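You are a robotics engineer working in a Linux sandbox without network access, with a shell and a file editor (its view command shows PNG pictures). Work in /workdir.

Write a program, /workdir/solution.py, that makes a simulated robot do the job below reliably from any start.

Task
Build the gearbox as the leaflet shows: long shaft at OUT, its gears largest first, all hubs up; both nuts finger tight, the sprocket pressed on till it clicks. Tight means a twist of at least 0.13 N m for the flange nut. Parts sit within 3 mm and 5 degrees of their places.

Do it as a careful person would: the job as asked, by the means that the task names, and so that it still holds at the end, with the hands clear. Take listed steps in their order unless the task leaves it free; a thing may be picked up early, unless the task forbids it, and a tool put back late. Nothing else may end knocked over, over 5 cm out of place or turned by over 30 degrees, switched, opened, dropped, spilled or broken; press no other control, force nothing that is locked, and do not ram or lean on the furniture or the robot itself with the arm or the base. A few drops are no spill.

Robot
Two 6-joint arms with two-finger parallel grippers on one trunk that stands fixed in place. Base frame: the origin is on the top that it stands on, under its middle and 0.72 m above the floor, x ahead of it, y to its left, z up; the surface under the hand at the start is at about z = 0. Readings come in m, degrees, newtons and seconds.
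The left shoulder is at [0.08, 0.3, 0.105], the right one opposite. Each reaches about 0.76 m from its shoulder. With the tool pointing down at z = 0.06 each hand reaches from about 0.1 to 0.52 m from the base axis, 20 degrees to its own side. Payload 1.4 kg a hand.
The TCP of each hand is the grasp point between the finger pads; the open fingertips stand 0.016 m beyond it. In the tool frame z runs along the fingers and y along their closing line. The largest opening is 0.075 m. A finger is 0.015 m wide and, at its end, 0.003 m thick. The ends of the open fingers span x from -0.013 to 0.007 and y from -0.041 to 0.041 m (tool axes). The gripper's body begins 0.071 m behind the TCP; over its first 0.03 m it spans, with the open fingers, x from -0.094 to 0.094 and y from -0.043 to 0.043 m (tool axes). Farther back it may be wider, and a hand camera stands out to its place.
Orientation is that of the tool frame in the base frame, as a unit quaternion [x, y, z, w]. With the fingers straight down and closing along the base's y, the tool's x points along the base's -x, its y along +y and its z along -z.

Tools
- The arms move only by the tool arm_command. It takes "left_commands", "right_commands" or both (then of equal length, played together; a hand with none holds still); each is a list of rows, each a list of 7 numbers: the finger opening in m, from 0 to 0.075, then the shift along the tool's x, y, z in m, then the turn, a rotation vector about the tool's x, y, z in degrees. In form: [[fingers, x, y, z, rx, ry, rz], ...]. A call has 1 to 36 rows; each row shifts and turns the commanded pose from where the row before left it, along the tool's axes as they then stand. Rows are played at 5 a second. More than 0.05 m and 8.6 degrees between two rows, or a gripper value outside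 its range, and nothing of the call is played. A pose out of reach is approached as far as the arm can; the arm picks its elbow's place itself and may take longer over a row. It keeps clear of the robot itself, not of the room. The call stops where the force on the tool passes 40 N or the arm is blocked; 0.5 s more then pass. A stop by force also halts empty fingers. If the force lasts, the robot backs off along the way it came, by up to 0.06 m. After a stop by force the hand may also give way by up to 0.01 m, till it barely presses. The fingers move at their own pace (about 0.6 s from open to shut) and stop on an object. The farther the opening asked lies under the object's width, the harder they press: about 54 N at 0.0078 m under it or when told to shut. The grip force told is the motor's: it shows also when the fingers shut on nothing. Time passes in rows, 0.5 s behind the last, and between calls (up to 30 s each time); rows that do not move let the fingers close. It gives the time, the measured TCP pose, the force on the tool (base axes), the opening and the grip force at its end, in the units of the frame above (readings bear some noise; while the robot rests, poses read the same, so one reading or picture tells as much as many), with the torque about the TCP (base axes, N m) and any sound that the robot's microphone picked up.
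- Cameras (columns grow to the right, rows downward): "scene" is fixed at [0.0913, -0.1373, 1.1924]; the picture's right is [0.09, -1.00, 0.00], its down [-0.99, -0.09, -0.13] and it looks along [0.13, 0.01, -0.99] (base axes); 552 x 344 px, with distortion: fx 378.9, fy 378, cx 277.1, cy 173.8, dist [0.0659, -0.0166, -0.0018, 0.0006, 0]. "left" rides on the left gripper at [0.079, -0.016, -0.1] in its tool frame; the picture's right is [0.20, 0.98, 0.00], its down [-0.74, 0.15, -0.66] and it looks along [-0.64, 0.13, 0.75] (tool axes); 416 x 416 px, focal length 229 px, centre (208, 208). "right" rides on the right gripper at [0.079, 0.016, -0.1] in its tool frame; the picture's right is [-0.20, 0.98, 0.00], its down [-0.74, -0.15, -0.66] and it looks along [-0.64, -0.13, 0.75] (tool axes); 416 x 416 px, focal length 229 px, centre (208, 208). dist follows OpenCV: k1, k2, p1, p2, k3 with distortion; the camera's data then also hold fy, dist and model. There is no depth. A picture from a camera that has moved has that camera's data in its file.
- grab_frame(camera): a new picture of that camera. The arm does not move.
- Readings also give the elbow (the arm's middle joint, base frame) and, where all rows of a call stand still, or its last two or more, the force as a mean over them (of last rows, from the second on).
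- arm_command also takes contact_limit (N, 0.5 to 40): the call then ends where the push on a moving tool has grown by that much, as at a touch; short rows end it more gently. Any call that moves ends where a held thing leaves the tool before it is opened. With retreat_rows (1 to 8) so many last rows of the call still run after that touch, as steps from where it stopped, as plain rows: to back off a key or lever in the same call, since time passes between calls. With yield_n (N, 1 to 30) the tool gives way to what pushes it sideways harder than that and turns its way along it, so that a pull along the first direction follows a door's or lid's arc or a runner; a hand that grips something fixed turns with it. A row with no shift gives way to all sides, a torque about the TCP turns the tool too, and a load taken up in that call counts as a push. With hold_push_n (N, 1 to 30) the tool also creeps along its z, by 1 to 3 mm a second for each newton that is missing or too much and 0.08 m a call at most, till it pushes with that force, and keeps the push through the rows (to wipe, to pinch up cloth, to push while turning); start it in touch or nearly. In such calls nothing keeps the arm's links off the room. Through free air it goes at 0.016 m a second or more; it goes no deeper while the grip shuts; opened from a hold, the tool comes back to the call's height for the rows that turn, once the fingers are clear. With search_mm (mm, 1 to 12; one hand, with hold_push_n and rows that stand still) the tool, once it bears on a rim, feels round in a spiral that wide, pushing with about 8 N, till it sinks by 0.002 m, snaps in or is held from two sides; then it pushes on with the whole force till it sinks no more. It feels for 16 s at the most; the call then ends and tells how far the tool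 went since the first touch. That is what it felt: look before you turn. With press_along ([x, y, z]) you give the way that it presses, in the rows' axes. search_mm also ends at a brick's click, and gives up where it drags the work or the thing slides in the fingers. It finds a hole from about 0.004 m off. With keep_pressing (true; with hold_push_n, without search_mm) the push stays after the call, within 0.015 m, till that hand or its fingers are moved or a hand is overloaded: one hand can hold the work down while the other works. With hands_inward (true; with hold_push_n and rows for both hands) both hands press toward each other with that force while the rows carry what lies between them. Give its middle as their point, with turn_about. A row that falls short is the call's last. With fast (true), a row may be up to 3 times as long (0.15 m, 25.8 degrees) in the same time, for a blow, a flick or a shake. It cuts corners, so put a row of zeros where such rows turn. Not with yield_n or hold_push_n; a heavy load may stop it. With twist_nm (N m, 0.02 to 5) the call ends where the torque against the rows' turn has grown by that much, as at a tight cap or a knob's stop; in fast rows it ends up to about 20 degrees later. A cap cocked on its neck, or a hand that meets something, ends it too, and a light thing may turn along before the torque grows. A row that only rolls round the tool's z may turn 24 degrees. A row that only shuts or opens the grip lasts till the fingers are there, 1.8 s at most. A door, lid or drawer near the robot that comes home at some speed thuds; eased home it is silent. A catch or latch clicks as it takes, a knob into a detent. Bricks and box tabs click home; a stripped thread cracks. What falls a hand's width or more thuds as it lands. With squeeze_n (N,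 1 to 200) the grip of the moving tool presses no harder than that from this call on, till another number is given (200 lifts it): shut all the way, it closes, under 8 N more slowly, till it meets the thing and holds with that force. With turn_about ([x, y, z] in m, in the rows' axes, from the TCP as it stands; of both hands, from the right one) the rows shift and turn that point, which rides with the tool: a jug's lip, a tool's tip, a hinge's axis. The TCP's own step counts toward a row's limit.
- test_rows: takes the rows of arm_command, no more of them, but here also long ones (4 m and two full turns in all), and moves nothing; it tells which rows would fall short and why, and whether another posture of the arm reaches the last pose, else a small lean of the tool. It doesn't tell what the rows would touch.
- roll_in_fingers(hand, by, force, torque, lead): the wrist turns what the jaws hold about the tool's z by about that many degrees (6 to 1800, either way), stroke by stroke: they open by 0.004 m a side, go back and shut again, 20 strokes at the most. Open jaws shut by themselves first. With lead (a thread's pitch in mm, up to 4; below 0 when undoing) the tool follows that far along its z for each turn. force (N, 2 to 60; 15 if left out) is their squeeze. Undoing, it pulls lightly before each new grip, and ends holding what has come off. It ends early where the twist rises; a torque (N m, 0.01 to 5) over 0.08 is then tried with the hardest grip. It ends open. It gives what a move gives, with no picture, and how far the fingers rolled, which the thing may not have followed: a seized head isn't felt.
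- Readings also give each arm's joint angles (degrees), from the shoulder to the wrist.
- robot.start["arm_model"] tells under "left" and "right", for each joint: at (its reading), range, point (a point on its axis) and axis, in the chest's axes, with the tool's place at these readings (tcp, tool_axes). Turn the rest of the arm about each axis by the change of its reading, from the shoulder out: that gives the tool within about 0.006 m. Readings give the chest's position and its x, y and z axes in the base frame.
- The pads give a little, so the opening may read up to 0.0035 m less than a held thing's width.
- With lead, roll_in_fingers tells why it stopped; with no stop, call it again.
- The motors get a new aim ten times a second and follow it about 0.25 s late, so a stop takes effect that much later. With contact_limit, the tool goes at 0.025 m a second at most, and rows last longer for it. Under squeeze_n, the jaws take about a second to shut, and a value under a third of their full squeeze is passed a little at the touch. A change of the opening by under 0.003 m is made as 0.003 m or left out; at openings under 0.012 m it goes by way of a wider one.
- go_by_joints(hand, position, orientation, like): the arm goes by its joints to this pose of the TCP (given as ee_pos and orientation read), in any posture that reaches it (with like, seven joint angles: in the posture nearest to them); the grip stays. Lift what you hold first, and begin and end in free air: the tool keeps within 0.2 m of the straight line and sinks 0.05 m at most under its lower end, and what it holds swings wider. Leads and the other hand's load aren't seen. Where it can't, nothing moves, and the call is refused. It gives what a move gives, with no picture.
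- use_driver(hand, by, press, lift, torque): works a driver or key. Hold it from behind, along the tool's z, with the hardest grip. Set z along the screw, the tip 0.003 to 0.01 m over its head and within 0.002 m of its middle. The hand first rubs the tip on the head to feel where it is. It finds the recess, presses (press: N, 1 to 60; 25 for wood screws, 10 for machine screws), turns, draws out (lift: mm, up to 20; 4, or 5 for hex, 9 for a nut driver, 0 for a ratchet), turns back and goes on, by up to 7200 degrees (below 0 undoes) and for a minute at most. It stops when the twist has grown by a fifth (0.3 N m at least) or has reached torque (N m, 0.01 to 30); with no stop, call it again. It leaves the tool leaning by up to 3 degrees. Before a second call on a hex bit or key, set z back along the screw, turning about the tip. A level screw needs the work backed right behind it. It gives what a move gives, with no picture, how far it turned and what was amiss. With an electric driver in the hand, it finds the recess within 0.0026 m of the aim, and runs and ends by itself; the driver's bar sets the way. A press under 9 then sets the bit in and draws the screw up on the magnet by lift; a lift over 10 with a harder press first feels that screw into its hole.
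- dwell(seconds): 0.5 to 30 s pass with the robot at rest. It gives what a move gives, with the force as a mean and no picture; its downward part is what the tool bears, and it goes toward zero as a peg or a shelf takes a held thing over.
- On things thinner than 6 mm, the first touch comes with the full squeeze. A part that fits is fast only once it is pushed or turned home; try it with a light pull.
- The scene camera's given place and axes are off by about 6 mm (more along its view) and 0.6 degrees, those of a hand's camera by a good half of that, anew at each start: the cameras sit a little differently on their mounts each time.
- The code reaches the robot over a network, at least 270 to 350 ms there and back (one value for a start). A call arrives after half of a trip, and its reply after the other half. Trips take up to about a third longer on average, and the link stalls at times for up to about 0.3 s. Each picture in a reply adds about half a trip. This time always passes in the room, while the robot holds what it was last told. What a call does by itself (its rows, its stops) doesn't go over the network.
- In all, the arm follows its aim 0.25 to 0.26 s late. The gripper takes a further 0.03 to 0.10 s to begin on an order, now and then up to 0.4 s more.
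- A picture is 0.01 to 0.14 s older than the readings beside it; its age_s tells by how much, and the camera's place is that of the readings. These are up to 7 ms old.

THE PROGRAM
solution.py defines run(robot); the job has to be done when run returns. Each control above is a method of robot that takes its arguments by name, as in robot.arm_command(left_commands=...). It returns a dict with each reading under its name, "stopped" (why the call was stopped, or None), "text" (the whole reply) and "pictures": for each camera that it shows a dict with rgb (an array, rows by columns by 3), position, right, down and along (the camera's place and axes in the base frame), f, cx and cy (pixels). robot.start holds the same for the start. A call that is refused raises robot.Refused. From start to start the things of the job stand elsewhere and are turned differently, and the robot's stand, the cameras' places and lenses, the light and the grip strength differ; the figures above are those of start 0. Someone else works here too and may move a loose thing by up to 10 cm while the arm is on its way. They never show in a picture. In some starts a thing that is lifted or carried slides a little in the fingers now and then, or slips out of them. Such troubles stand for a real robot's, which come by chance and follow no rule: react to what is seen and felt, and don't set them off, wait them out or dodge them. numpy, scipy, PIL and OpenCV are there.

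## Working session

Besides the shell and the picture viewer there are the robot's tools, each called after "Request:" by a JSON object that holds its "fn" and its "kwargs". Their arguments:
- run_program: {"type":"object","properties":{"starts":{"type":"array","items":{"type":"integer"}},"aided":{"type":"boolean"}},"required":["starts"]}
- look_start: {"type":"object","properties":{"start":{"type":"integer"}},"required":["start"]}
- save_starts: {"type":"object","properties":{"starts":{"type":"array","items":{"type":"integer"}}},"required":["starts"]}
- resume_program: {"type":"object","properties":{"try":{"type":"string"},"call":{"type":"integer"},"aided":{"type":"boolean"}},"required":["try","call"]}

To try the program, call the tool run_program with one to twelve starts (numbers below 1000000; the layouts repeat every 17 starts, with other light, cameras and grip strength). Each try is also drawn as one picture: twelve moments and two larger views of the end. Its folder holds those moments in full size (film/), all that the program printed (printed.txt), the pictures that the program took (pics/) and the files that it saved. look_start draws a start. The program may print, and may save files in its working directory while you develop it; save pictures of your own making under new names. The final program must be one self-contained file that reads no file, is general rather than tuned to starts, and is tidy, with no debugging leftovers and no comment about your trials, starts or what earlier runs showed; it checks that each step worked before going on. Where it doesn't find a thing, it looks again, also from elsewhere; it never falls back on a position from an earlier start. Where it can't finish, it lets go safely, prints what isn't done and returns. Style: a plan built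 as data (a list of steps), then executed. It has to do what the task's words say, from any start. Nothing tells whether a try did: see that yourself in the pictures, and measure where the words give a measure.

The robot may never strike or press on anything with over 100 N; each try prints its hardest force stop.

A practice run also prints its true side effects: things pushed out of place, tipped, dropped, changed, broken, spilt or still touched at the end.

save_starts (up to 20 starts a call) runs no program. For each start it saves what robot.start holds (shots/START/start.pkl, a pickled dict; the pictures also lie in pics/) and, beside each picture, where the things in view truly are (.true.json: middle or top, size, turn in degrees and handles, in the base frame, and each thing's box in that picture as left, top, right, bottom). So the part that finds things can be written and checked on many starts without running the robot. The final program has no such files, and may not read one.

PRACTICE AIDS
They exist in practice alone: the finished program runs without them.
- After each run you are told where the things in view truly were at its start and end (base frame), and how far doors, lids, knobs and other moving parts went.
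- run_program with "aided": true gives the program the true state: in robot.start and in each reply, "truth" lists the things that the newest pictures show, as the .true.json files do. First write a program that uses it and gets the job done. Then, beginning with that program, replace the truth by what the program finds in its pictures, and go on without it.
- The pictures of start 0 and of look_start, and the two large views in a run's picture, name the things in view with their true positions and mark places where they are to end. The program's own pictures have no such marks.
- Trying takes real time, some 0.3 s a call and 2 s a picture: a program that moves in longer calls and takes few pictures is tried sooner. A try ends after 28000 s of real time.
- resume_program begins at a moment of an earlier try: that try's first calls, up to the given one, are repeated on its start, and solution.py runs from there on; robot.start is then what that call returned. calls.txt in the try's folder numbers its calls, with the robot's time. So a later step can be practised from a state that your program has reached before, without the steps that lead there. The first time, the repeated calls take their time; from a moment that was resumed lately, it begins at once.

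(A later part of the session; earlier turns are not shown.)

```bash
cd /workdir; cat src/c_vision.py src/d_belief.py
```

```text
# -------------------------------------------------------------------- vision

LAYER = 6 * MM
STRONG = 0.12
GLINT_TRUST = 0.03  # a bright line on a rounded edge wanders with the light


def sample(image, pixels):
    """Bilinear values of an image at an array of pixels with two leading axes."""
    return cv2.remap(image, (pixels - 0.5).astype(np.float32), None, cv2.INTER_LINEAR, borderMode=cv2.BORDER_REPLICATE)


def response(step, ridge, contrasts):
    """How well steps and ridges across edges answer the contrasts expected there."""
    return (step * contrasts[..., :3]).sum(-1) + ridge[..., 0] * contrasts[..., 3] + abs(step[..., 0]) * contrasts[..., 4]


def peaks_of(scores, apart, count):
    """The indices of the highest local maxima."""
    scores = np.float32(scores)
    peaks = np.argwhere((scores >= cv2.dilate(scores, np.ones((apart, apart), np.uint8))) & (scores != 0))
    return [tuple(peak) for peak in peaks[np.argsort(-scores[tuple(peaks.T)])[:count]]]


def hidden_by(points, eye, solids, shrink=0.8 * MM):
    """Which points lie behind one of the upright cylinders, seen from the eye."""
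    if not len(solids):
        return np.zeros(len(points), bool)
    sight = (eye - points)[:, None]
    rise = np.where(abs(sight[..., 2]) < 1e-6, 1e-6, sight[..., 2])
    ends = np.sort([(solids[:, 3] + shrink - points[:, 2:]) / rise, (solids[:, 4] - shrink - points[:, 2:]) / rise], axis=0)
    first, last = np.maximum(ends[0], 0), np.minimum(ends[1], 1)
    offset = solids[None, :, :2] - points[:, None, :2]
    nearest = np.clip((offset * sight[..., :2]).sum(-1) / ((sight[..., :2] ** 2).sum(-1) + 1e-12), first, np.maximum(first, last))
    return ((last > first) & (length(nearest[..., None] * sight[..., :2] - offset) < solids[:, 2] - shrink)).any(1)


class View:
    """A picture in logarithmic brightness and opponent colours, with the camera's pose."""

    def __init__(self, picture):
        axes = np.array([picture["right"], picture["down"], picture["along"]]).T
        self.told = frame(Rotation.from_matrix(axes).as_matrix(), picture["position"])
        self.pose = self.told
        self.focal = np.array([picture["f"], picture.get("fy", picture["f"])])
        self.centre = np.array([picture["cx"], picture["cy"]])
        self.distortion = picture.get("dist")
        red, green, blue = cv2.split(np.log(cv2.GaussianBlur(np.float32(picture["rgb"]), (0, 0), 0.7) + 12))
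        self.image = cv2.merge([(red + green + blue) / 3, red - green, blue - (red + green) / 2])
        self.free = np.ones(red.shape, np.float32)

    @property
    def eye(self):
        return self.pose[:3, 3]

    @property
    def aim(self):
        """About the middle of the bench that a hand's camera shows."""
        return self.eye + self.pose[:3, 2] * 0.6 * self.eye[2]

    def project(self, points):
        local = (points - self.eye) @ self.pose[:3, :3]
        flat = np.where(local[..., 2:] > 0.01, local[..., :2] / np.maximum(local[..., 2:], 0.01), 9.0)
        if self.distortion is not None:
            k1, k2, p1, p2, k3 = self.distortion
            x, y = np.moveaxis(np.clip(flat, -1.3, 1.3), -1, 0)
            square = x * x + y * y
            gain = 1 + square * (k1 + square * (k2 + square * k3))
            flat = np.stack([x * gain + 2 * p1 * x * y + p2 * (square + 2 * x * x),
                             y * gain + 2 * p2 * x * y + p1 * (square + 2 * y * y)], -1)
        return flat * self.focal + self.centre

    def inside(self, pixels, border=3):
        return ((pixels > border) & (pixels < np.array(self.free.shape[::-1]) - border)).all(-1)

    def shows(self, pixels):
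        return self.inside(pixels) & (sample(self.free, np.atleast_2d(pixels)[None] if pixels.ndim < 3 else pixels)
                                      .reshape(pixels.shape[:-1]) > 0.5)

    def colours(self, points):
        """The picture at those of the points that it shows."""
        pixels = self.project(points)
        return sample(self.image, pixels[None])[0][self.shows(pixels)]

    def paint_match(self, shape, pose):
        """From 0 to 1, how well a thing of that shape there would have the right hue."""
        height, radius, hue = shape.paint
        painted = circle(height * Z, radius, LIGHT)[:, :3]
        if shape.teeth:
            painted = painted[~hidden_by(painted, carry(inverse(pose), self.eye), np.array(shape.solids[:1]) * MM, -MM)]
        if len(painted) < 6:
            return 0.0
        own, bench = self.colours(carry(pose, painted)), self.colours(pose[:3, 3] * [1, 1, 0] + circle(0 * Z, 50, LIGHT)[:, :3])
        if len(own) < 6 or len(bench) < 10:
            return 0.0
        miss = np.median(own, 0)[1:] - np.median(bench, 0)[1:] - hue
        return np.exp(-(length(miss) / (0.2 + 0.35 * length(hue))) ** 4)

    def teeth_match(self, shape, pose):
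        """From 0 to 1, how clearly the picture shows a gear's number of teeth on its pitch circle."""
        angles = np.arange(4 * shape.teeth) * np.pi / 2 / shape.teeth
        height = TEETH_TALL - 1.5 if carry(inverse(pose), self.eye)[2] > 0 else 1.5
        circuit = np.c_[np.cos(angles), np.sin(angles), 0 * angles] * (1.25 * shape.teeth + 0.5) + height * Z
        pixels = self.project(carry(pose, circuit * MM))
        beats = sample(self.image, pixels[None])[0, :, 0].reshape(-1, 4) @ [1, 1j, -1, -1j] * self.shows(pixels).reshape(-1, 4).all(1)
        return np.clip(abs(sum(np.roll(beats, step) for step in range(4))).mean() / 0.4 - 0.4, 0, 1)

    def collar_match(self, pose):
        """From 0 to 1, how clearly the picture shows a shaft's collar standing out on both sides."""
        aside = np.cross(pose[:3, 2], self.eye - pose[:3, 3])
        spine = carry(pose, np.outer((SHAFT_PIN + COLLAR_TOP) / 2 + np.arange(-9, 10), MM * Z))
        pixels = self.project(spine + np.outer([-10.2 * MM, 10.2 * MM], aside / length(aside))[:, None])
        strips = sample(self.image, pixels) * [1, 2, 2]
        before, here, after = strips[:, :-10], strips[:, 5:-5], strips[:, 10:]
        bumps = (length(here - (before + after) / 2) - length(before - after) / 2) * self.shows(pixels).all(1)[:, None]
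        return np.clip(bumps / 0.3, 0, 1).mean(0).max()

    def posed(self, pose):
        view = copy.copy(self)
        view.pose = pose
        return view

    def coarser(self, shape, pose):
        """The view with pixels no finer than suits the rough outline of a fallen thing."""
        pixel = min(np.ptp(shape.rims, axis=0).max() / 28, 1.3 * MM)
        scale, view = min(length(shape.middle(pose) - self.eye) / self.focal[0] / pixel, 1), copy.copy(self)
        view.image, view.free = (cv2.resize(image, None, fx=scale, fy=scale, interpolation=cv2.INTER_AREA) for image in (self.image, self.free))
        view.focal, view.centre = self.focal * scale, self.centre * scale
        return view

    def hide_gripper(self, tool, width):
        """Blanks out the fingers and the gripper's body."""
        covered = np.zeros(self.free.shape, np.uint8)
        body = np.array(list(itertools.product((16, -60), (-70, 70), (-69, -80))))
        pieces = [body]
        for sign in (1, -1):
            corners = np.array(finger_lines(width / MM, sign))
            pieces += [corners[:, step:step + 2].reshape(-1, 3) for step in range(len(FINGER_Z) - 1)]
        for piece in pieces:
            cv2.fillConvexPoly(covered, cv2.convexHull(np.int32(self.project(carry(tool, piece * MM)))), 1)
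        self.free = np.float32(cv2.dilate(np.maximum.accumulate(covered * (np.arange(len(covered)) > 340)[:, None], 0).astype(np.uint8)
                                          | covered, np.ones((5, 5), np.uint8)) == 0)


@dataclass
class Match:
    """An outline laid on a picture: the twist that fits, its information, and how much of it was found."""
    twist: np.ndarray
    information: np.ndarray
    target: np.ndarray
    share: float
    count: int
    score: float


class Outline:
    """The edge points of a thing that a view should show, and the search for them."""

    def __init__(self, view, shape, pose, solids, masked=True):
        self.view, self.shape, self.pose, self.solids, self.masked = view, shape, pose, solids, masked

    def lay(self, twist):
        """Pixels, normals in the picture, their derivative by the twist, and contrasts."""
        view, pose = self.view, twisted(self.pose, twist)
        rows = self.shape.rows(carry(inverse(pose), view.eye))
        points = carry(pose, rows[:, :3])
        pixels = view.project(points)
        seen = (view.shows(pixels) if self.masked else view.inside(pixels)) & ~hidden_by(points, view.eye, self.solids, -0.7 * MM)
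        rows, points, pixels = rows[seen], points[seen], pixels[seen]
        by_shift = np.stack([view.project(points + 1e-5 * axis) - pixels for axis in (X, Y, Z)], -1) / 1e-5
        along, outward = (np.einsum("nij,nj->ni", by_shift, rows[:, part] @ pose[:3, :3].T) for part in (slice(3, 6), slice(6, 9)))
        normals = along[:, ::-1] * [1, -1] / (length(along)[:, None] + 1e-9)
        normals *= np.sign((normals * outward).sum(1))[:, None]
        derivative = np.concatenate([np.cross((points - pose[:3, 3])[:, None], by_shift), by_shift], -1)
        return pixels, normals, derivative, rows[:, 9:]

    def leeway(self, derivative, spread):
        """The covariance of the outline's slide in the picture, and the likeliest twist for a slide."""
        mean = derivative.mean(0)
        scatter = mean @ spread @ mean.T
        return scatter + np.eye(2), spread @ mean.T @ np.linalg.inv(scatter + 0.01 * np.eye(2))

    def coarse(self, twist, spread, tries):
        """The best few twists from sliding the outline over the picture."""
        pixels, normals, derivative, contrasts = self.lay(twist)
        if len(pixels) < 8:
            return []
        scatter, gain = self.leeway(derivative, spread)
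        if np.trace(scatter) < 4.5:
            return [twist]
        reach = np.minimum(3.5 * np.sqrt(np.diag(scatter)), 60)
        slides = np.stack(np.meshgrid(*(np.arange(-half, half + 1, 1.5) for half in reach)), -1)
        pick = slice(None, None, 1 + len(pixels) // 160)
        spots, normals, contrasts = slides.reshape(-1, 1, 2) + pixels[pick], normals[pick], contrasts[pick]
        inner, middle, outer = (sample(self.view.image, spots + step * normals) for step in (-2, 0, 2))
        answer = response(inner - outer, middle - (inner + outer) / 2, contrasts)
        found = (np.tanh(answer / (2 * STRONG)) * self.view.inside(spots)).mean(1).reshape(slides.shape[:2])
        found = found - 0.01 * np.einsum("abi,ij,abj->ab", slides, np.linalg.inv(scatter), slides)
        return [twist + gain @ slides[peak] for peak in peaks_of(found, 5, tries)]

    def measure(self, pixels, normals, contrasts, reach):
        """How far along its normal each point's edge lies, and how clear that edge is."""
        steps = np.arange(-reach - 2, reach + 2.1, 0.5)
        spots = pixels[:, None] + steps[:, None] * normals[:, None]
        tangents = normals[:, None, ::-1] * [1, -1]
        profile = sum(sample(self.view.image, spots + step * tangents) for step in (-0.8, 0, 0.8)) / 3
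        answer = response(profile[:, 3:-5] - profile[:, 5:-3], profile[:, 4:-4] - (profile[:, :-8] + profile[:, 8:]) / 2, contrasts[:, None])
        steps = steps[4:-4]
        before, here, after = answer[:, :-2], answer[:, 1:-1], answer[:, 2:]
        merit = np.where((here >= before) & (here >= after), here, 0) * np.exp(-0.5 * (steps[1:-1] / reach) ** 2)
        best = (np.arange(len(pixels)), merit.argmax(1))
        offsets = steps[1:-1][best[1]] + 0.25 * (before - after)[best] / np.minimum((before - 2 * here + after)[best], -1e-6)
        clear = np.where(merit[best] > 0.2 * STRONG, np.minimum(here[best] / STRONG, 1), 0)
        return np.where(clear > 0, offsets, 0), clear

    def refine(self, twist, spread, reaches):
        for reach in reaches:
            pixels, normals, derivative, contrasts = self.lay(twist)
            if len(pixels) < 8:
                return None
            offsets, clear = self.measure(pixels, normals, contrasts, reach)
            slope = np.einsum("ni,nij->nj", normals, derivative)
            wanted, misses, glint = offsets + slope @ twist, offsets, contrasts[:, 3] > 0
            trust = np.where(glint & (reach < 3), GLINT_TRUST, 1)
            for scale in (reach, reach / 2, reach / 4):
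                weights = trust * clear / (1 + (misses / scale) ** 2) / 0.6 ** 2
                information, target = slope.T @ (weights[:, None] * slope), slope.T @ (weights * wanted)
                pull = np.linalg.solve(np.eye(6) + information @ spread, target)
                twist = spread @ pull
                misses = wanted - slope @ twist
        found = (np.minimum(2 * clear, 1) * np.exp(-0.5 * (misses / np.where(glint, 1.2, 0.7)) ** 2)).sum()
        return Match(twist, information, target, found / len(pixels), len(pixels), found / (len(pixels) + 10) - 0.004 * pull @ twist)

    def match(self, spread, tries=3):
        """The best fit, given the covariance of the thing's twist against the camera."""
        axis, period = self.pose[:3, 2], self.shape.period
        doubt = np.sqrt(max(axis @ spread[:3, :3] @ axis, 0))
        step = 4 * DEG if period >= np.pi else period / 5
        yaws = np.arange(-2, 3) * step if period and doubt > 0.6 * step else [0.0]
        starts = [twist for yaw in yaws for twist in self.coarse(np.r_[yaw * axis, 0, 0, 0], spread, tries if len(yaws) == 1 else 1)]
        best = self.best_of(starts, spread, (4, 3, 2.5, 2, 1.5, 1.5))
        if best and 14 <= best.count < 120 and best.share < 0.85:
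            scatter, gain = self.leeway(self.lay(best.twist)[2], spread)
            nudges = [2.5 * level(angle)[:2] for angle in np.arange(6) * 60 * DEG]
            starts = [best.twist + gain @ nudge for nudge in nudges if nudge @ np.linalg.solve(scatter - 0.99 * np.eye(2), nudge) < 16]
            best = self.best_of(starts, spread, (2, 1.5, 1.5, 1.5), best)
        return best

    def best_of(self, starts, spread, reaches, *known):
        matches = [*known, *(self.refine(twist, spread, reaches) for twist in starts)]
        return max((match for match in matches if match), key=lambda match: match.score, default=None)


class Overhead:
    """A view laid out on level planes, on which the marks of a shape vote for its place."""

    def __init__(self, view, middle, half, cell):
        self.view, self.cell, self.planes, self.answers = view, cell, {}, {}
        steps = np.arange(-half, half, cell)
        self.grid = np.stack(np.meshgrid(middle[0] + steps, middle[1] + steps, [0.0]), -1)[:, :, 0]

    def slid(self, plane, shift):
        """At each cell, the plane's value that far from it."""
        matrix = np.c_[np.eye(2), -shift[:2] / self.cell]
        return cv2.warpAffine(plane, matrix, plane.shape[1::-1], borderMode=cv2.BORDER_REPLICATE)

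    def answer(self, height, step, gap, *contrast):
        """How well each cell answers one kind of mark; step is its direction in sixteenths of a turn."""
        if height not in self.planes:
            pixels = self.view.project(self.grid + height * Z)
            self.planes[height] = sample(self.view.image, pixels), np.float32(self.view.shows(pixels))
        plane, shown = self.planes[height]
        inner, outer = (self.slid(plane, sign * gap * level(step * np.pi / 8)) for sign in (-1, 1))
        return shown * np.tanh(response(inner - outer, plane - (inner + outer) / 2, np.float32(contrast)) / (2 * STRONG))

    def overlap(self, place):
        """The cells that lie that far from others, and those others."""
        size, steps = len(self.grid), (round(place[1] / self.cell), round(place[0] / self.cell))
        return (tuple(slice(max(sign * step, 0), max(size + min(sign * step, 0), 0)) for step in steps) for sign in (1, -1))

    def votes(self, marks, pose):
        places, normals = carry(pose, marks[:, :3]), marks[:, 6:9] @ pose[:3, :3].T
        kinds = np.c_[places[:, 2].round(3), np.round(heading(normals.T) / (np.pi / 8)) % 16, length(normals).round(4), marks[:, 9:]]
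        total = np.zeros(self.grid.shape[:2], np.float32)
        for place, kind in zip(places.tolist(), map(tuple, kinds.tolist())):
            if kind not in self.answers:
                self.answers[kind] = self.answer(*kind)
            source, sink = self.overlap(place)
            total[sink] += self.answers[kind][source]
        return total / len(marks)

    def marks_of(self, shape, pose):
        """Marks on level planes for what this view would show of a fallen shape in the grid's middle."""
        sight = self.view.eye - self.grid.mean((0, 1))
        rows = shape.rows(carry(inverse(pose), sight))
        rows = rows[np.linspace(0, len(rows) - 1, min(len(rows), 50)).astype(int)]
        places, tangents, outward = carry(pose, rows[:, :3]), rows[:, 3:6] @ pose[:3, :3].T, rows[:, 6:9] @ pose[:3, :3].T
        normals = np.cross(tangents, sight)
        normals *= np.sign((normals * outward).sum(1))[:, None] * [1, 1, 0]
        places += np.outer(np.round(places[:, 2] / LAYER) * LAYER - places[:, 2], sight / sight[2])
        return np.c_[places, tangents, 2.5 * MM * normals / (length(normals)[:, None] + 1e-9), rows[:, 9:]]

    def resting(self, tops, points):
        """How high a thing with these points must be lifted over each cell to clear the tops."""
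        lift = np.full(tops.shape, -points[:, 2].min(), np.float32)
        for point in points.tolist():
            source, sink = self.overlap(point)
            lift[sink] = np.maximum(lift[sink], tops[source] - point[2])
        return lift


def candidates(overheads, shape, count, yaws=None):
    """The best places for an upright shape on overheads that share a grid, as scores with poses."""
    grid = overheads[0].grid
    if yaws is None:
        yaws = np.arange(0, shape.period, 3 * DEG) if shape.period >= np.pi else [0.0]
    best, turned = np.zeros((2, len(grid), len(grid)), np.float32)
    for yaw in yaws:
        votes = np.mean([overhead.votes(shape.marks, upright(0, yaw)) for overhead in overheads], 0)
        best, turned = np.maximum(votes, best), np.where(votes > best, yaw, turned)
    return [(float(best[peak]), upright(grid[peak], turned[peak])) for peak in peaks_of(best, 9, count)]


def attitudes(shape):
    """Poses of a round part about its middle, with its axis in all directions that it could fall into."""
    pitches, step = (np.r_[0, 52:133:10], 4) if shape.slender else (np.arange(0, 181, 15), 15)
    for pitch in pitches * DEG:
        for yaw in np.linspace(0, 2 * np.pi, int(360 / step * np.sin(pitch)) + 1, endpoint=False):
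            axes = turn(yaw * Z) @ turn(pitch * Y)
            yield frame(axes, -axes[:, 2] * shape.tall / 2)


def fallen_candidates(overheads, shape, tops, supports, count):
    """The best poses for a part that lies any way up, given for each cell the least and the most height under it."""
    first, rims, found, chosen = overheads[0], shape.rims[::2], [], []
    for attitude in attitudes(shape):
        points = carry(attitude, rims)
        lowest = -points[:, 2].min()
        low, high = (first.resting(heights, points) - lowest for heights in (tops, supports))
        marks = [overhead.marks_of(shape, shifted(attitude, lowest * Z)) for overhead in overheads]
        for rise in np.arange(0, high.max() + LAYER / 2, LAYER):
            votes = sum(overhead.votes(own, upright(rise * Z)) for overhead, own in zip(overheads, marks)) / len(overheads)
            votes *= (rise > low - 4 * MM) & (rise < high + 4 * MM)
            found += [(votes[peak], shifted(attitude, first.grid[peak] + (lowest + rise) * Z)) for peak in peaks_of(votes * (votes > 0.3), 15, 3)]
    for vote, pose in sorted(found, key=lambda entry: -entry[0])[:3000]:
        alike = [other for _, other in chosen if length(shape.middle(other) - shape.middle(pose)) < 0.02]
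        if len(chosen) < count and len(alike) < 4 and all(other[:3, 2] @ pose[:3, 2] < 0.9 for other in alike):
            chosen.append((vote, pose))
    return chosen


def fit_fallen(views, shape, pose, solids):
    """Refines a fallen part's pose on several views; gives how much they look like it, and the pose."""
    lean = 3 if shape.slender else 8
    spread, noise = np.diag(sigmas_of(lean, lean, 2.5, 2) ** 2), np.diag(sigmas_of(0.5, 0.5, 1.5, 1.5) ** 2)
    for narrowing in (1, 4):
        matches = [Outline(view, shape, pose, solids).match(spread / narrowing + noise, 1) for view in views]
        information, target = np.linalg.inv(spread / narrowing), np.zeros(6)
        for match in filter(None, matches):
            damping = np.linalg.inv(np.eye(6) + match.information @ noise)
            information, target = information + damping @ match.information, target + damping @ match.target
        pose = grounded(shape, twisted(pose, np.linalg.solve(information, target)))
    return sum(match.score for match in filter(None, matches)) / len(views) * fallen_paint(views, shape, pose), pose


def fallen_paint(views, shape, pose):
    """From 0 to 1, how clearly the views show a gear's hub or teeth, a nut's brass, or a lying shaft's collar."""
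    if shape.teeth:
        return max(max(view.paint_match(shape, pose), view.teeth_match(shape, pose)) for view in views)
    if shape.slender and lean_of(pose) > 30 * DEG:
        return min(0.45 + 1.5 * np.mean([view.collar_match(pose) for view in views]), 1)
    return max(view.paint_match(shape, pose) for view in views) if shape.fallen is FALLEN_NUT else 1.0


def bedded(shape, pose):
    """The pose in which a round part rests on the bare bench, if this one is near to it; else None."""
    _, _, radii, feet, tops = np.transpose(shape.solids) * MM
    centre = np.average((feet + tops) / 2, weights=radii ** 2 * (tops - feet))
    pitches = lean_of(pose) + np.linspace(-1, 1, 41) * (7 if shape.slender else 12) * DEG
    energy = (np.outer(abs(np.sin(pitches)), np.tile(radii, 2)) + np.outer(np.cos(pitches), centre - np.r_[feet, tops])).max(1)
    for index in np.flatnonzero((energy[1:-1] < energy[:-2]) & (energy[1:-1] <= energy[2:])) + 1:
        rest = frame(turn(heading(pose[:3, 2]) * Z) @ turn(pitches[index] * Y))
        rest = shifted(rest, (shape.middle(pose) - shape.middle(rest)) * [1, 1, 0] + (energy[index] - centre * rest[2, 2]) * Z)
        if length(shape.middle(rest) - shape.middle(pose)) < 6.5 * MM:
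            return rest
    return None


def grounded(shape, pose):
    """The pose, raised if the thing would lie under the bench's top."""
    return shifted(pose, max(-carry(pose, shape.rims)[:, 2].min(), 0) * Z)


# -------------------------------------------------------------------- belief

class Belief:
    """The Kalman filter. Its members keep their own estimates and get a slot in the covariance."""

    SIZE = 216

    def __init__(self):
        self.spread = np.zeros((self.SIZE, self.SIZE))
        self.members = []

    def enrol(self, member, sigmas):
        first = self.members[-1].slot.stop if self.members else 0
        member.slot = slice(first, first + len(sigmas))
        self.members.append(member)
        self.reset(member, sigmas)

    def reset(self, member, sigmas):
        self.fade(member.slot, 0.0)
        self.loosen(member.slot, sigmas)

    def fade(self, slot, kept):
        self.spread[slot] *= np.reshape(kept, (-1, 1))
        self.spread[:, slot] *= kept

    def loosen(self, slot, sigmas):
        self.spread[slot, slot] += np.diag(np.square(sigmas))

    def update(self, slope, noise, information, target):
        """Takes in a measurement of slope @ state + noise, given in information form."""
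        shared = self.spread @ slope.T
        gain = shared @ np.linalg.inv(np.eye(len(slope)) + information @ (slope @ shared + noise))
        change = gain @ target
        self.spread -= gain @ information @ shared.T
        self.spread = (self.spread + self.spread.T) / 2
        for member in self.members:
            member.correct(change[member.slot])


def sigmas_of(lean, yaw, across, up):
    """Standard deviations of an upright thing's twist, from degrees and mm."""
    return np.array([lean * DEG, lean * DEG, yaw * DEG, across * MM, across * MM, up * MM])


class Body:
    """Something with an uncertain pose in its parent's frame; with no parent, in the base frame."""

    def __init__(self, belief, local, sigmas, parent=None):
        self.belief, self.local, self.parent = belief, local, parent
        belief.enrol(self, sigmas)

    @property
    def pose(self):
        return self.parent.pose @ self.local if self.parent else self.local

    @property
    def position(self):
        return self.pose[:3, 3]

    def correct(self, change):
        self.local = twisted(self.local, change)

    def slope(self):
        """The derivative of its twist in the base frame by the filter's state."""
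        if not self.parent:
            return np.eye(6, Belief.SIZE, self.slot.start)
        outer = self.parent.pose
        slope = lever(outer[:3, :3] @ self.local[:3, 3]) @ self.parent.slope()
        slope[:, self.slot] = both_parts(outer[:3, :3])
        return slope

    def slope_against(self, other):
        return self.slope() - lever(self.position - other.pose[:3, 3]) @ other.slope()

    def doubt_against(self, other):
        """The standard deviation of its level position as seen from the other."""
        slope = self.slope_against(other)[3:5]
        return np.sqrt(np.linalg.eigvalsh(slope @ self.belief.spread @ slope.T)[-1])

    def put(self, parent, local, sigmas):
        self.parent, self.local = parent, local
        self.belief.reset(self, sigmas)


class Thing(Body):
    def __init__(self, belief, kind):
        super().__init__(belief, np.eye(4), np.zeros(6))
        self.kind, self.shape = kind, SHAPES[kind]
        self.known = self.dropped = self.fallen = False

    def put(self, parent, local, sigmas):
        super().put(parent, local, sigmas)
        self.known = True

    @property
    def leaning(self):
        return lean_of(self.pose) > 20 * DEG

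    def solids(self):
        """Its cylinders in the base frame."""
        if self.leaning:
            points = carry(self.pose, self.shape.rims)
            return np.c_[points[:, :2], np.full(len(points), 3 * MM), points[:, 2] - 3 * MM, points[:, 2] + 3 * MM]
        solids = np.reshape(self.shape.solids, (-1, 5)) * MM
        middles = carry(self.pose, np.c_[solids[:, :2], solids[:, 3:].mean(1)])
        halves = (solids[:, 4] - solids[:, 3]) / 2
        return np.c_[middles[:, :2], solids[:, 2], middles[:, 2] - halves, middles[:, 2] + halves]


class Hand:
    """Where a tool truly is. Each joint errs by an offset, a give under load, a scale and a drift."""

    OFFSET = np.array([2.5, 2.5, 2.5, 2.5, 2.5, 2.5]) * DEG
    GIVE = np.array([0.0, 0.15, 0.3, 0.5, 0.5, 0.0]) * DEG
    SCALE = np.array([0.6, 0.6, 0.6, 0.6, 0.6, 0.6]) * DEG
    DRIFT = np.array([0.2, 0.15, 0.15, 0.25, 0.25, 0.25]) * DEG

    def __init__(self, belief, start, side):
        self.belief, self.side, self.linkage = belief, side, Linkage(start, side)
        self.errors = np.zeros((4, 6))
        belief.enrol(self, np.r_[self.OFFSET, self.GIVE, self.SCALE, self.DRIFT])
        self.home = self.joints = self.linkage.from_reading(start[side + "_joint angles"])
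        self.width = start[side + "_width"]
        picture = start["pictures"][side]
        sign = 1 if side == "left" else -1
        axes = np.array([[0.2029 * sign, 0.9792, 0], [-0.7382, 0.1530 * sign, -0.6570], [-0.6434, 0.1333 * sign, 0.7539]]).T
        self.mount = frame(Rotation.from_matrix(axes).as_matrix(), np.array([78.9, -16.45 * sign, -100.1]) * MM)
        self.camera = Body(belief, self.mount, np.repeat([0.25 * DEG, 3 * MM], 3), self)
        self.read(View(picture).told @ inverse(self.mount))

    def factors(self, joints):
        loads = self.linkage.loads(*self.linkage.forward(joints)[1:])
        return np.array([np.ones(6), loads, joints - self.home, np.ones(6)])

    def read(self, told):
        """Takes in the tool's pose as the motors tell it."""
        joints = self.linkage.solve(told)
        kept = np.exp(-abs(joints - self.joints) / (20 * DEG) - length(joints - self.joints) / (120 * DEG))
        drift = slice(self.slot.stop - 6, self.slot.stop)
        self.belief.fade(drift, kept)
        self.belief.loosen(drift, self.DRIFT * np.sqrt(1 - kept ** 2))
        self.errors[3] *= kept
        self.told, self.joints, self.now = told, joints, self.factors(joints)
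        self.correct(np.zeros(24))

    def correct(self, change):
        self.errors += change.reshape(4, 6)
        self.pose, spots, hinges = self.linkage.forward(self.joints + (self.errors * self.now).sum(0))
        self.by_joints = np.hstack([hinges, np.cross(hinges, spots[6] - spots[:6])]).T

    def slope(self):
        slope = np.zeros((6, Belief.SIZE))
        slope[:, self.slot] = np.tile(self.by_joints, 4) * self.now.ravel()
        return slope

    def joints_for(self, pose):
        """What the joints read when the tool truly has this pose."""
        joints = self.linkage.solve(pose)
        return joints - (self.errors * self.factors(joints - self.errors[0])).sum(0)
```

```bash
cd /workdir; cat src/e_arm.py src/f_room.py
```

```text
# ---------------------------------------------------------------------- arms

OPEN, NEAREST = 0.075, 0.17
PINCH, FINGERTIP = np.array([[1, 0, 10], [2, 0, 15]]) * MM
GUARDED_HAND = np.array([[-61, 0, -70, 60], [84, -18, -118, 32], [-7, 0, -4, 40], [-28, 0, -173, 34], [-12, 20, -67, 46], [-12, -20, -67, 46]]) * MM
TIP_BEYOND, TIP_HALF = 5 * MM, 6 * MM


def finger_balls():
    """Points on the faces of the shut finger at +y, in mm, with no radius."""
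    balls = []
    for z in np.arange(15, -72, -5.0):
        back, inner, outer = (np.interp(-z, -FINGER_Z, table) for table in (FINGER_BACK, FINGER_INNER, FINGER_OUTER))
        back = min(back, -2)
        balls += [(x, y, z, 0) for x in np.linspace(FINGER_FRONT, back, 2 + int((FINGER_FRONT - back) / 9)) for y in (inner, outer)]
        balls += [(FINGER_FRONT, y, z, 0) for y in np.arange(inner + 7, outer - 3, 7)]
    return np.array(balls)


def hull_balls(side, width):
    """Balls (x, y, z, radius) in the tool's frame that stand for fingers, body and camera."""
    finger = FINGER_BALLS + [0, width / MM / 2, 0, 0]
    half, sign = max(43, width / MM / 2 + 30) - 12, 1 if side == "left" else -1
    palm = [(x, y, -83, 12) for x in np.linspace(-82, 4, 8) for y in np.linspace(-half, half, 7)]
    body = [(-44, 0, z, 32) for z in (-110, -135, -160)]
    camera = [(85, -17 * sign, -106, 24)] + [(x, -8 * sign, -125, 14) for x in (0, 20, 40, 60)]
    return np.vstack([finger, finger * [1, -1, 1, 1], palm, body, camera]) * MM


FINGER_BALLS = finger_balls()


class Arm(Hand):
    """Moves one arm through poses that are given in the true frame."""

    MOST_ROWS = 36

    def __init__(self, robot, belief, side):
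        super().__init__(belief, robot.start, side)
        self.robot, self.reply = robot, robot.start
        self.opening, self.held, self.heard = OPEN, None, set()
        self.aim = self.told
        self.foot = self.linkage.base * [1, 1, 0]

    def note(self, reply):
        self.reply, self.width = reply, reply[self.side + "_width"]
        self.heard.update(sound for sound in ("snap", "click") if sound in str(reply.get("heard")))
        self.read(frame(Rotation.from_quat(reply[self.side + "_orientation"]).as_matrix(), reply[self.side + "_ee_pos"]))

    @property
    def force(self):
        return np.array(self.reply[self.side + "_contact_force"])

    def slack(self, pose):
        return self.linkage.slack(self.linkage.solve(pose) - self.errors[0])

    def still(self, count=1):
        return [[self.opening, 0, 0, 0, 0, 0, 0]] * count

    def rows(self, poses, step):
        """The rows that take the aim through these poses."""
        rows = []
        for pose in poses:
            goal = self.linkage.forward(self.joints_for(pose))[0]
            twist = twist_between(self.aim, goal)
            for following in between(self.aim, goal, int(max(length(twist[3:]) / step, length(twist[:3]) / (8.4 * DEG))) + 1):
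                change = inverse(self.aim) @ following
                rows.append([self.opening, *change[:3, 3].tolist(), *(turn_vector(change[:3, :3]) / DEG).tolist()])
                self.aim = following
        return rows

    def play(self, rows, **options):
        """Plays the rows; tells why they were cut short, if they were."""
        for first in range(0, len(rows), self.MOST_ROWS):
            self.note(self.robot.arm_command(**{self.side + "_commands": rows[first:first + self.MOST_ROWS]}, **options))
            stop = self.reply["stopped"] or next((key for key in self.reply if "out of reach" in key), None)
            if stop:
                self.aim = self.told
                return stop
        return None

    def follow(self, poses, step=0.045, rest=1):
        stop = self.play(self.rows(poses, step) + self.still(rest))
        if stop:
            raise Trouble(f"the {self.side} arm was stopped: {stop}")

    def miss(self, pose):
        """How far the tool is from a pose, with a degree counting as a millimetre."""
        twist = twist_between(self.pose, pose)
        return max(length(twist[3:]), length(twist[:3]) / DEG * MM)

    def learn_trail(self, gain):
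        """Allows for the tool coming to rest off its aim."""
        self.aim = twisted(self.aim, gain * twist_between(self.aim, self.told))

    def settle(self, pose, within=1.0 * MM, tries=4):
        """Brings the tool to a pose in free air. The joints stick and slip, so corrections are damped."""
        for _ in range(tries):
            if self.miss(pose) < within:
                break
            gap = twist_between(self.pose, pose)
            self.follow([twisted(pose, -gap * MM / length(gap[3:]) * 2), pose] if length(gap[3:]) > 6 * MM else [pose], 0.015)
            self.learn_trail(0.6)

    def set_opening(self, opening, **options):
        self.opening = float(np.clip(opening, 0, OPEN))
        self.play(self.still(3), **options)

    def lifted(self, pose, height):
        """The pose moved to that height, tilted outward and drawn in no more than the arm needs; it sheers off from the arm's foot."""
        outward = level(heading(pose[:3, 3] - self.foot))
        sheer = max(min(height - pose[2, 3] - 0.02, 0.125 - (pose[:3, 3] - self.foot) @ outward), 0)
        for cost in range(12):
            for drawn in range(cost // 2 + 1):
                axes = turn(np.cross(outward, Z) * 5 * DEG * (cost - 2 * drawn)) @ pose[:3, :3]
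                moved = frame(axes, pose[:3, 3] * [1, 1, 0] + height * Z + (sheer - 0.02 * drawn) * outward)
                if self.slack(moved) > 2.5 * DEG:
                    return moved
        return None

    def eased(self):
        """The present pose, with any joint that stands at its end taken back from it."""
        joints = np.clip(self.joints, self.linkage.limits[:, 0] + 4 * DEG, self.linkage.limits[:, 1] - 4 * DEG)
        return self.linkage.forward(joints + (self.errors * self.now).sum(0))[0] if self.slack(self.pose) < DEG else self.pose

    def drawn_in(self, pose, distance):
        outward = pose[:3, 3] * [1, 1, 0] - self.foot
        return shifted(pose, -np.clip(length(outward) - NEAREST, 0, distance) * level(heading(outward)))

    def limbs(self, joints):
        """Points along the arm: the wrist's motor, the wrist, six on the forearm and eight on the upper arm."""
        _, spots, hinges = self.linkage.forward(joints)
        motor = spots[4] + 0.072 * hinges[4] - 0.025 * np.cross(hinges[4], hinges[3])
        return np.vstack([motor, spots[4], np.linspace(spots[3], spots[2], 6), np.linspace(spots[2], spots[1], 9)[1:]])

    def balls(self, pose, hull):
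        """The hull at a pose, with the wrist and the forearm, in the base frame."""
        limbs = np.c_[self.limbs(self.linkage.solve(pose))[:8], [0.036] + [0.045] * 7]
        return np.vstack([np.c_[carry(pose, hull[:, :3]), hull[:, 3]], limbs])

    def guarded(self, pose):
        """Balls round the hand and the limbs, placed as the robot reads them; it keeps them clear of itself."""
        joints = self.linkage.solve(pose) - self.errors[0]
        hand = carry(self.linkage.forward(joints)[0], GUARDED_HAND[:, :3] * [1, np.sign(self.foot[1]), 1])
        return np.c_[np.vstack([hand, self.limbs(joints)]), np.r_[GUARDED_HAND[:, 3], [0.038] * 2, [0.061] * 6, [0.032] * 8]]

    def poised(self, swing, reach, roll=0.0, tilt=0.0):
        """A pose above all that stands on the bench, or None."""
        return self.lifted(frame(tool_axes(swing + roll, tilt), self.foot + reach * level(swing)), 0.19)


# ---------------------------------------------------------------------- room

KINDS = ["housing", "rack", "leaflet", "long shaft", "short shaft", "bridge", "sprocket",
         "bearing", "bearing", "nut", "nut", *TEETH]
MAST = [[0, 0, 0.055, 0, 0.03], [0, 0, 0.048, 0, 0.11]] + [[0.025 - 0.36 * z, 0, 0.036, z - 0.03, z + 0.03] for z in np.arange(0.12, 0.6, 0.05)]
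PLINTHS = [[0.06, y, 0.058, 0, 0.17] for y in (-0.3, 0.3)] + [[0.06, y, 0.044, 0, 0.02] for y in (-0.37, -0.23, 0.23, 0.37)]
STAND = np.array(PLINTHS + MAST)
GUARDED_MAST = np.array([[0, 0, 0.027, 0.042]] + [[0.035 - 0.39 * z, 0, z, 0.012] for z in np.arange(0.05, 0.6, 0.025)])
GUARDED_PLINTH = np.array([[0, 0, 0.101, 0.047]] + [[0, y, 0.045, 0.026] for y in np.linspace(-0.072, 0.072, 7)])
LEAFLET_ZONE = 0.13
ON_TABLE = sigmas_of(0.3, 0, 4, 0.3)


def gaps(balls, solids):
    """The least distance between balls and upright cylinders."""
    low, high = balls[:, :2].min(0) - 0.08, balls[:, :2].max(0) + 0.08
    near = ((solids[:, :2] + solids[:, 2:3] > low) & (solids[:, :2] - solids[:, 2:3] < high)).all(1)
    solids = np.float32(solids[near & (solids[:, 4] > (balls[:, 2] - balls[:, 3]).min() - 0.04)])
    if not len(solids):
        return 0.04
    x, y, z, radius = np.float32(balls[balls[:, 2] - balls[:, 3] < solids[:, 4].max() + 0.04]).T[..., None]
    across = np.hypot(x - solids[:, 0], y - solids[:, 1]) - solids[:, 2]
    up = np.maximum(solids[:, 3] - z, z - solids[:, 4])
    distance = np.hypot(np.maximum(across, 0), np.maximum(up, 0)) + np.minimum(np.maximum(across, up), 0)
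    return float((distance - radius).min(initial=0.04))


def apart(balls, others):
    """The least distance between two sets of balls."""
    return (length(balls[:, None, :3] - others[:, :3]) - balls[:, 3:] - others[:, 3]).min()


def heights(points, solids, margin):
    """The top of the highest of these cylinders, widened by a margin, at each point."""
    tops = np.zeros(points.shape[:-1], np.float32)
    for x, y, radius, _, top in solids:
        tops[(length(points[..., :2] - [x, y]) < radius + margin) & (tops < top)] = top
    return tops


class Room:
    """The robot's picture of its workplace: what is where, and how to get about in it."""

    MATCH_NOISE = np.diag(sigmas_of(0.1, 0.1, 0.1, 0.1) ** 2)

    def __init__(self, robot):
        self.robot, self.belief = robot, Belief()
        self.arms = [Arm(robot, self.belief, side) for side in SIDES]
        self.things = [Thing(self.belief, kind) for kind in KINDS]
        self.housing, self.rack, self.leaflet, *self.parts = self.things
        self.rests, self.idle = {}, {arm: GUARDED_PLINTH + [*arm.foot, 0] for arm in self.arms}
        self.view, self.seen = None, {}

    @property
    def arm(self):
        """The arm that stands nearer to the housing."""
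        return min(self.arms, key=lambda arm: length(arm.foot - self.housing.position))

    @property
    def ahead(self):
        return heading(self.housing.pose[:3, 0])

    def other(self, arm):
        return self.arms[arm is self.arms[0]]

    def known(self, *but):
        return [thing for thing in self.things if thing.known and thing not in but]

    def named(self, kind):
        return next(thing for thing in self.things if thing.kind == kind)

    def solids(self, *but):
        return np.vstack([STAND] + [thing.solids() for thing in self.known(*but)])

    # ----- looking

    def weigh(self, slope, outline, least=0.45, window=None):
        """Matches an outline and, if enough of it is found, learns from it."""
        match = outline.match(slope @ self.belief.spread @ slope.T + self.MATCH_NOISE if window is None else np.diag(window ** 2))
        if match is None or match.count < 14:
            return None
        if match.score > least * match.count / (match.count + 10) and match.share > least:
            self.belief.update(slope, self.MATCH_NOISE, match.information, match.target)
            return True
        return False

    def picture(self, arm):
        view = View(self.robot.grab_frame(camera=arm.side)["pictures"][arm.side])
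        arm.read(view.told @ inverse(arm.mount))
        view.pose = arm.camera.pose
        if arm.width > 0.02 and not arm.held:
            slope = arm.slope() - lever(arm.pose[:3, 3] - arm.camera.position) @ arm.camera.slope()
            self.weigh(slope, Outline(view, Shape(finger_edges(arm.width / MM)), arm.pose, [], masked=False), 0.6)
            view.pose = arm.camera.pose
        view.hide_gripper(arm.pose, arm.width)
        return view

    def sight(self, arm, view, thing, window=None):
        """Whether the thing is where it is believed to be; None if the view can't tell."""
        view.pose = arm.camera.pose
        view, shape = (view.coarser(thing.shape, thing.pose), thing.shape.lying) if thing.leaning else (view, thing.shape)
        outline = Outline(view, shape, thing.pose, self.solids(thing))
        return self.weigh(thing.slope_against(arm.camera), outline, window=window)

    def look(self, arm, *things):
        """Takes a picture and tells for each of these things whether it shows it."""
        self.view = self.picture(arm)
        others = [thing for thing in self.known(self.leaflet) if length(thing.position - arm.camera.position) < 0.38]
        self.seen = {thing: self.sight(arm, self.view, thing) for thing in dict.fromkeys([self.housing, *things, *others])}
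        self.view.pose = arm.camera.pose
        return [self.seen[thing] for thing in things]

    # ----- getting about

    def leaflet_gaps(self, points):
        """Until the leaflet is found, all behind the housing counts as taken."""
        if not self.leaflet.known:
            return LEAFLET_ZONE - carry(inverse(self.housing.pose), points)[..., 0]
        x, y, z = np.moveaxis(carry(inverse(self.leaflet.pose), points), -1, 0)
        before = z * np.sin(LEAFLET_LEAN) - x * np.cos(LEAFLET_LEAN)
        return np.max([before, abs(y) - LEAFLET_HALF * MM, z - LEAFLET_TALL * MM, x - 0.2], 0)

    def wall_gaps(self, points):
        return BENCH_BACK * MM - carry(inverse(self.housing.pose), points)[..., 0]

    def leeway(self, arm, pose):
        """About how far the robot is from stopping the arm for meeting itself, the stand or the other arm at rest."""
        own = arm.guarded(pose)
        return min(apart(own[:-8], np.vstack([GUARDED_MAST, self.idle[self.other(arm)]])),
                   apart(own[:len(GUARDED_HAND)], np.vstack([own[-8:], GUARDED_PLINTH + [*arm.foot, 0]])))

    def clearance(self, arm, pose, hull, solids):
        """How near the arm comes to anything at that pose; the fingers may touch the bench."""
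        balls = arm.balls(pose, hull)
        middles, radii = balls[:, :3], balls[:, 3]
        return min(gaps(balls[:-3], solids), (middles[:, 2] - radii)[radii > 0.0115].min(), self.leeway(arm, pose) - 0.002,
                   (self.leaflet_gaps(middles) - radii).min() - 0.005, (self.wall_gaps(middles) - radii).min() - 0.025)

    def hull(self, arm):
        """The arm's hull with what it holds."""
        balls = hull_balls(arm.side, max(arm.opening, arm.width))
        if arm.held:
            rims = carry(arm.held.local, arm.held.shape.rims)
            balls = np.vstack([balls, np.c_[rims, np.zeros(len(rims))]])
        return balls

    def column(self, arm, pose, height):
        """Poses straight up from this one, or None if the arm doesn't get that high."""
        count = int(np.ceil((height - pose[2, 3]) / 0.03))
        poses = [pose] + [arm.lifted(pose, z) for z in np.linspace(pose[2, 3], height, max(count, 0) + 1)[1:]]
        return None if any(pose is None for pose in poses) else poses

    def sweep(self, arm, first, second):
        """Poses between two others, with the joints moving evenly."""
        start, end = arm.linkage.solve(first), arm.linkage.solve(second)
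        count = int(max(abs(end - start).max() / (7 * DEG), length(second[:3, 3] - first[:3, 3]) / 0.025)) + 1
        return [arm.linkage.forward(joints)[0] for joints in np.linspace(start, end, count + 1)[1:-1]]

    def route(self, arm, goal):
        """Up, across and down, as low as leaves room; drawn in toward the arm's foot if that is needed."""
        hull, solids = self.hull(arm), self.solids(arm.held)
        best, best_gap = None, -np.inf
        for drawn in (0, 0.05, 0.1, 0.2):
            for height in (0.07, 0.1, 0.13, 0.16, 0.19, 0.22, 0.25, 0.28):
                up, down = self.column(arm, arm.eased(), height), self.column(arm, goal, height)
                if up is None or down is None:
                    break
                inner = [arm.drawn_in(pose, drawn) for pose in (up[-1], down[-1])]
                stops = [up[-1], *(pose for pose in inner if drawn and arm.slack(pose) > 2 * DEG), down[-1]]
                across = [pose for first, second in zip(stops, stops[1:]) for pose in self.sweep(arm, first, second) + [second]][:-1]
                gap = min((min(self.clearance(arm, pose, hull, solids), carry(pose, hull[:, :3])[:, 2].min() - 0.015)
                           for pose in across), default=1)
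                if gap > best_gap:
                    best, best_gap = up[1:] + across + down[::-1], gap
                if gap > 0.022:
                    return best
            if best_gap > 0.012:
                break
        if best_gap < 0.004:
            raise Trouble(f"no free way for the {arm.side} arm")
        return best

    def travel(self, arm, goal):
        stop = arm.play(arm.rows(self.route(arm, goal), 0.045) + arm.still())
        if stop and "out of reach" not in stop:
            raise Trouble(f"the {arm.side} arm was stopped: {stop}")
        if stop:
            arm.follow([arm.eased()] + self.route(arm, goal))
        arm.learn_trail(0.9)
        arm.settle(goal, 5 * MM, 2)

    def choose_rest(self, arm):
        """A pose out to the arm's own side; an arm that stands near the wall is drawn in and stays short of it."""
        side = np.sign(arm.foot[1])
        swing, reach = (side * 85 * DEG, 0.28) if self.wall_gaps(arm.foot) > 0.5 else (self.ahead - side * 50 * DEG, NEAREST)
        self.rests[arm] = arm.poised(swing, reach, tilt=20 * DEG)
        self.idle[arm] = np.vstack([self.idle[arm], np.maximum(arm.guarded(self.rests[arm]), [-np.inf] * 3 + [0.07])])

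    def park(self, arm):
        if arm.miss(self.rests[arm]) > 0.03:
            self.travel(arm, self.rests[arm])
```

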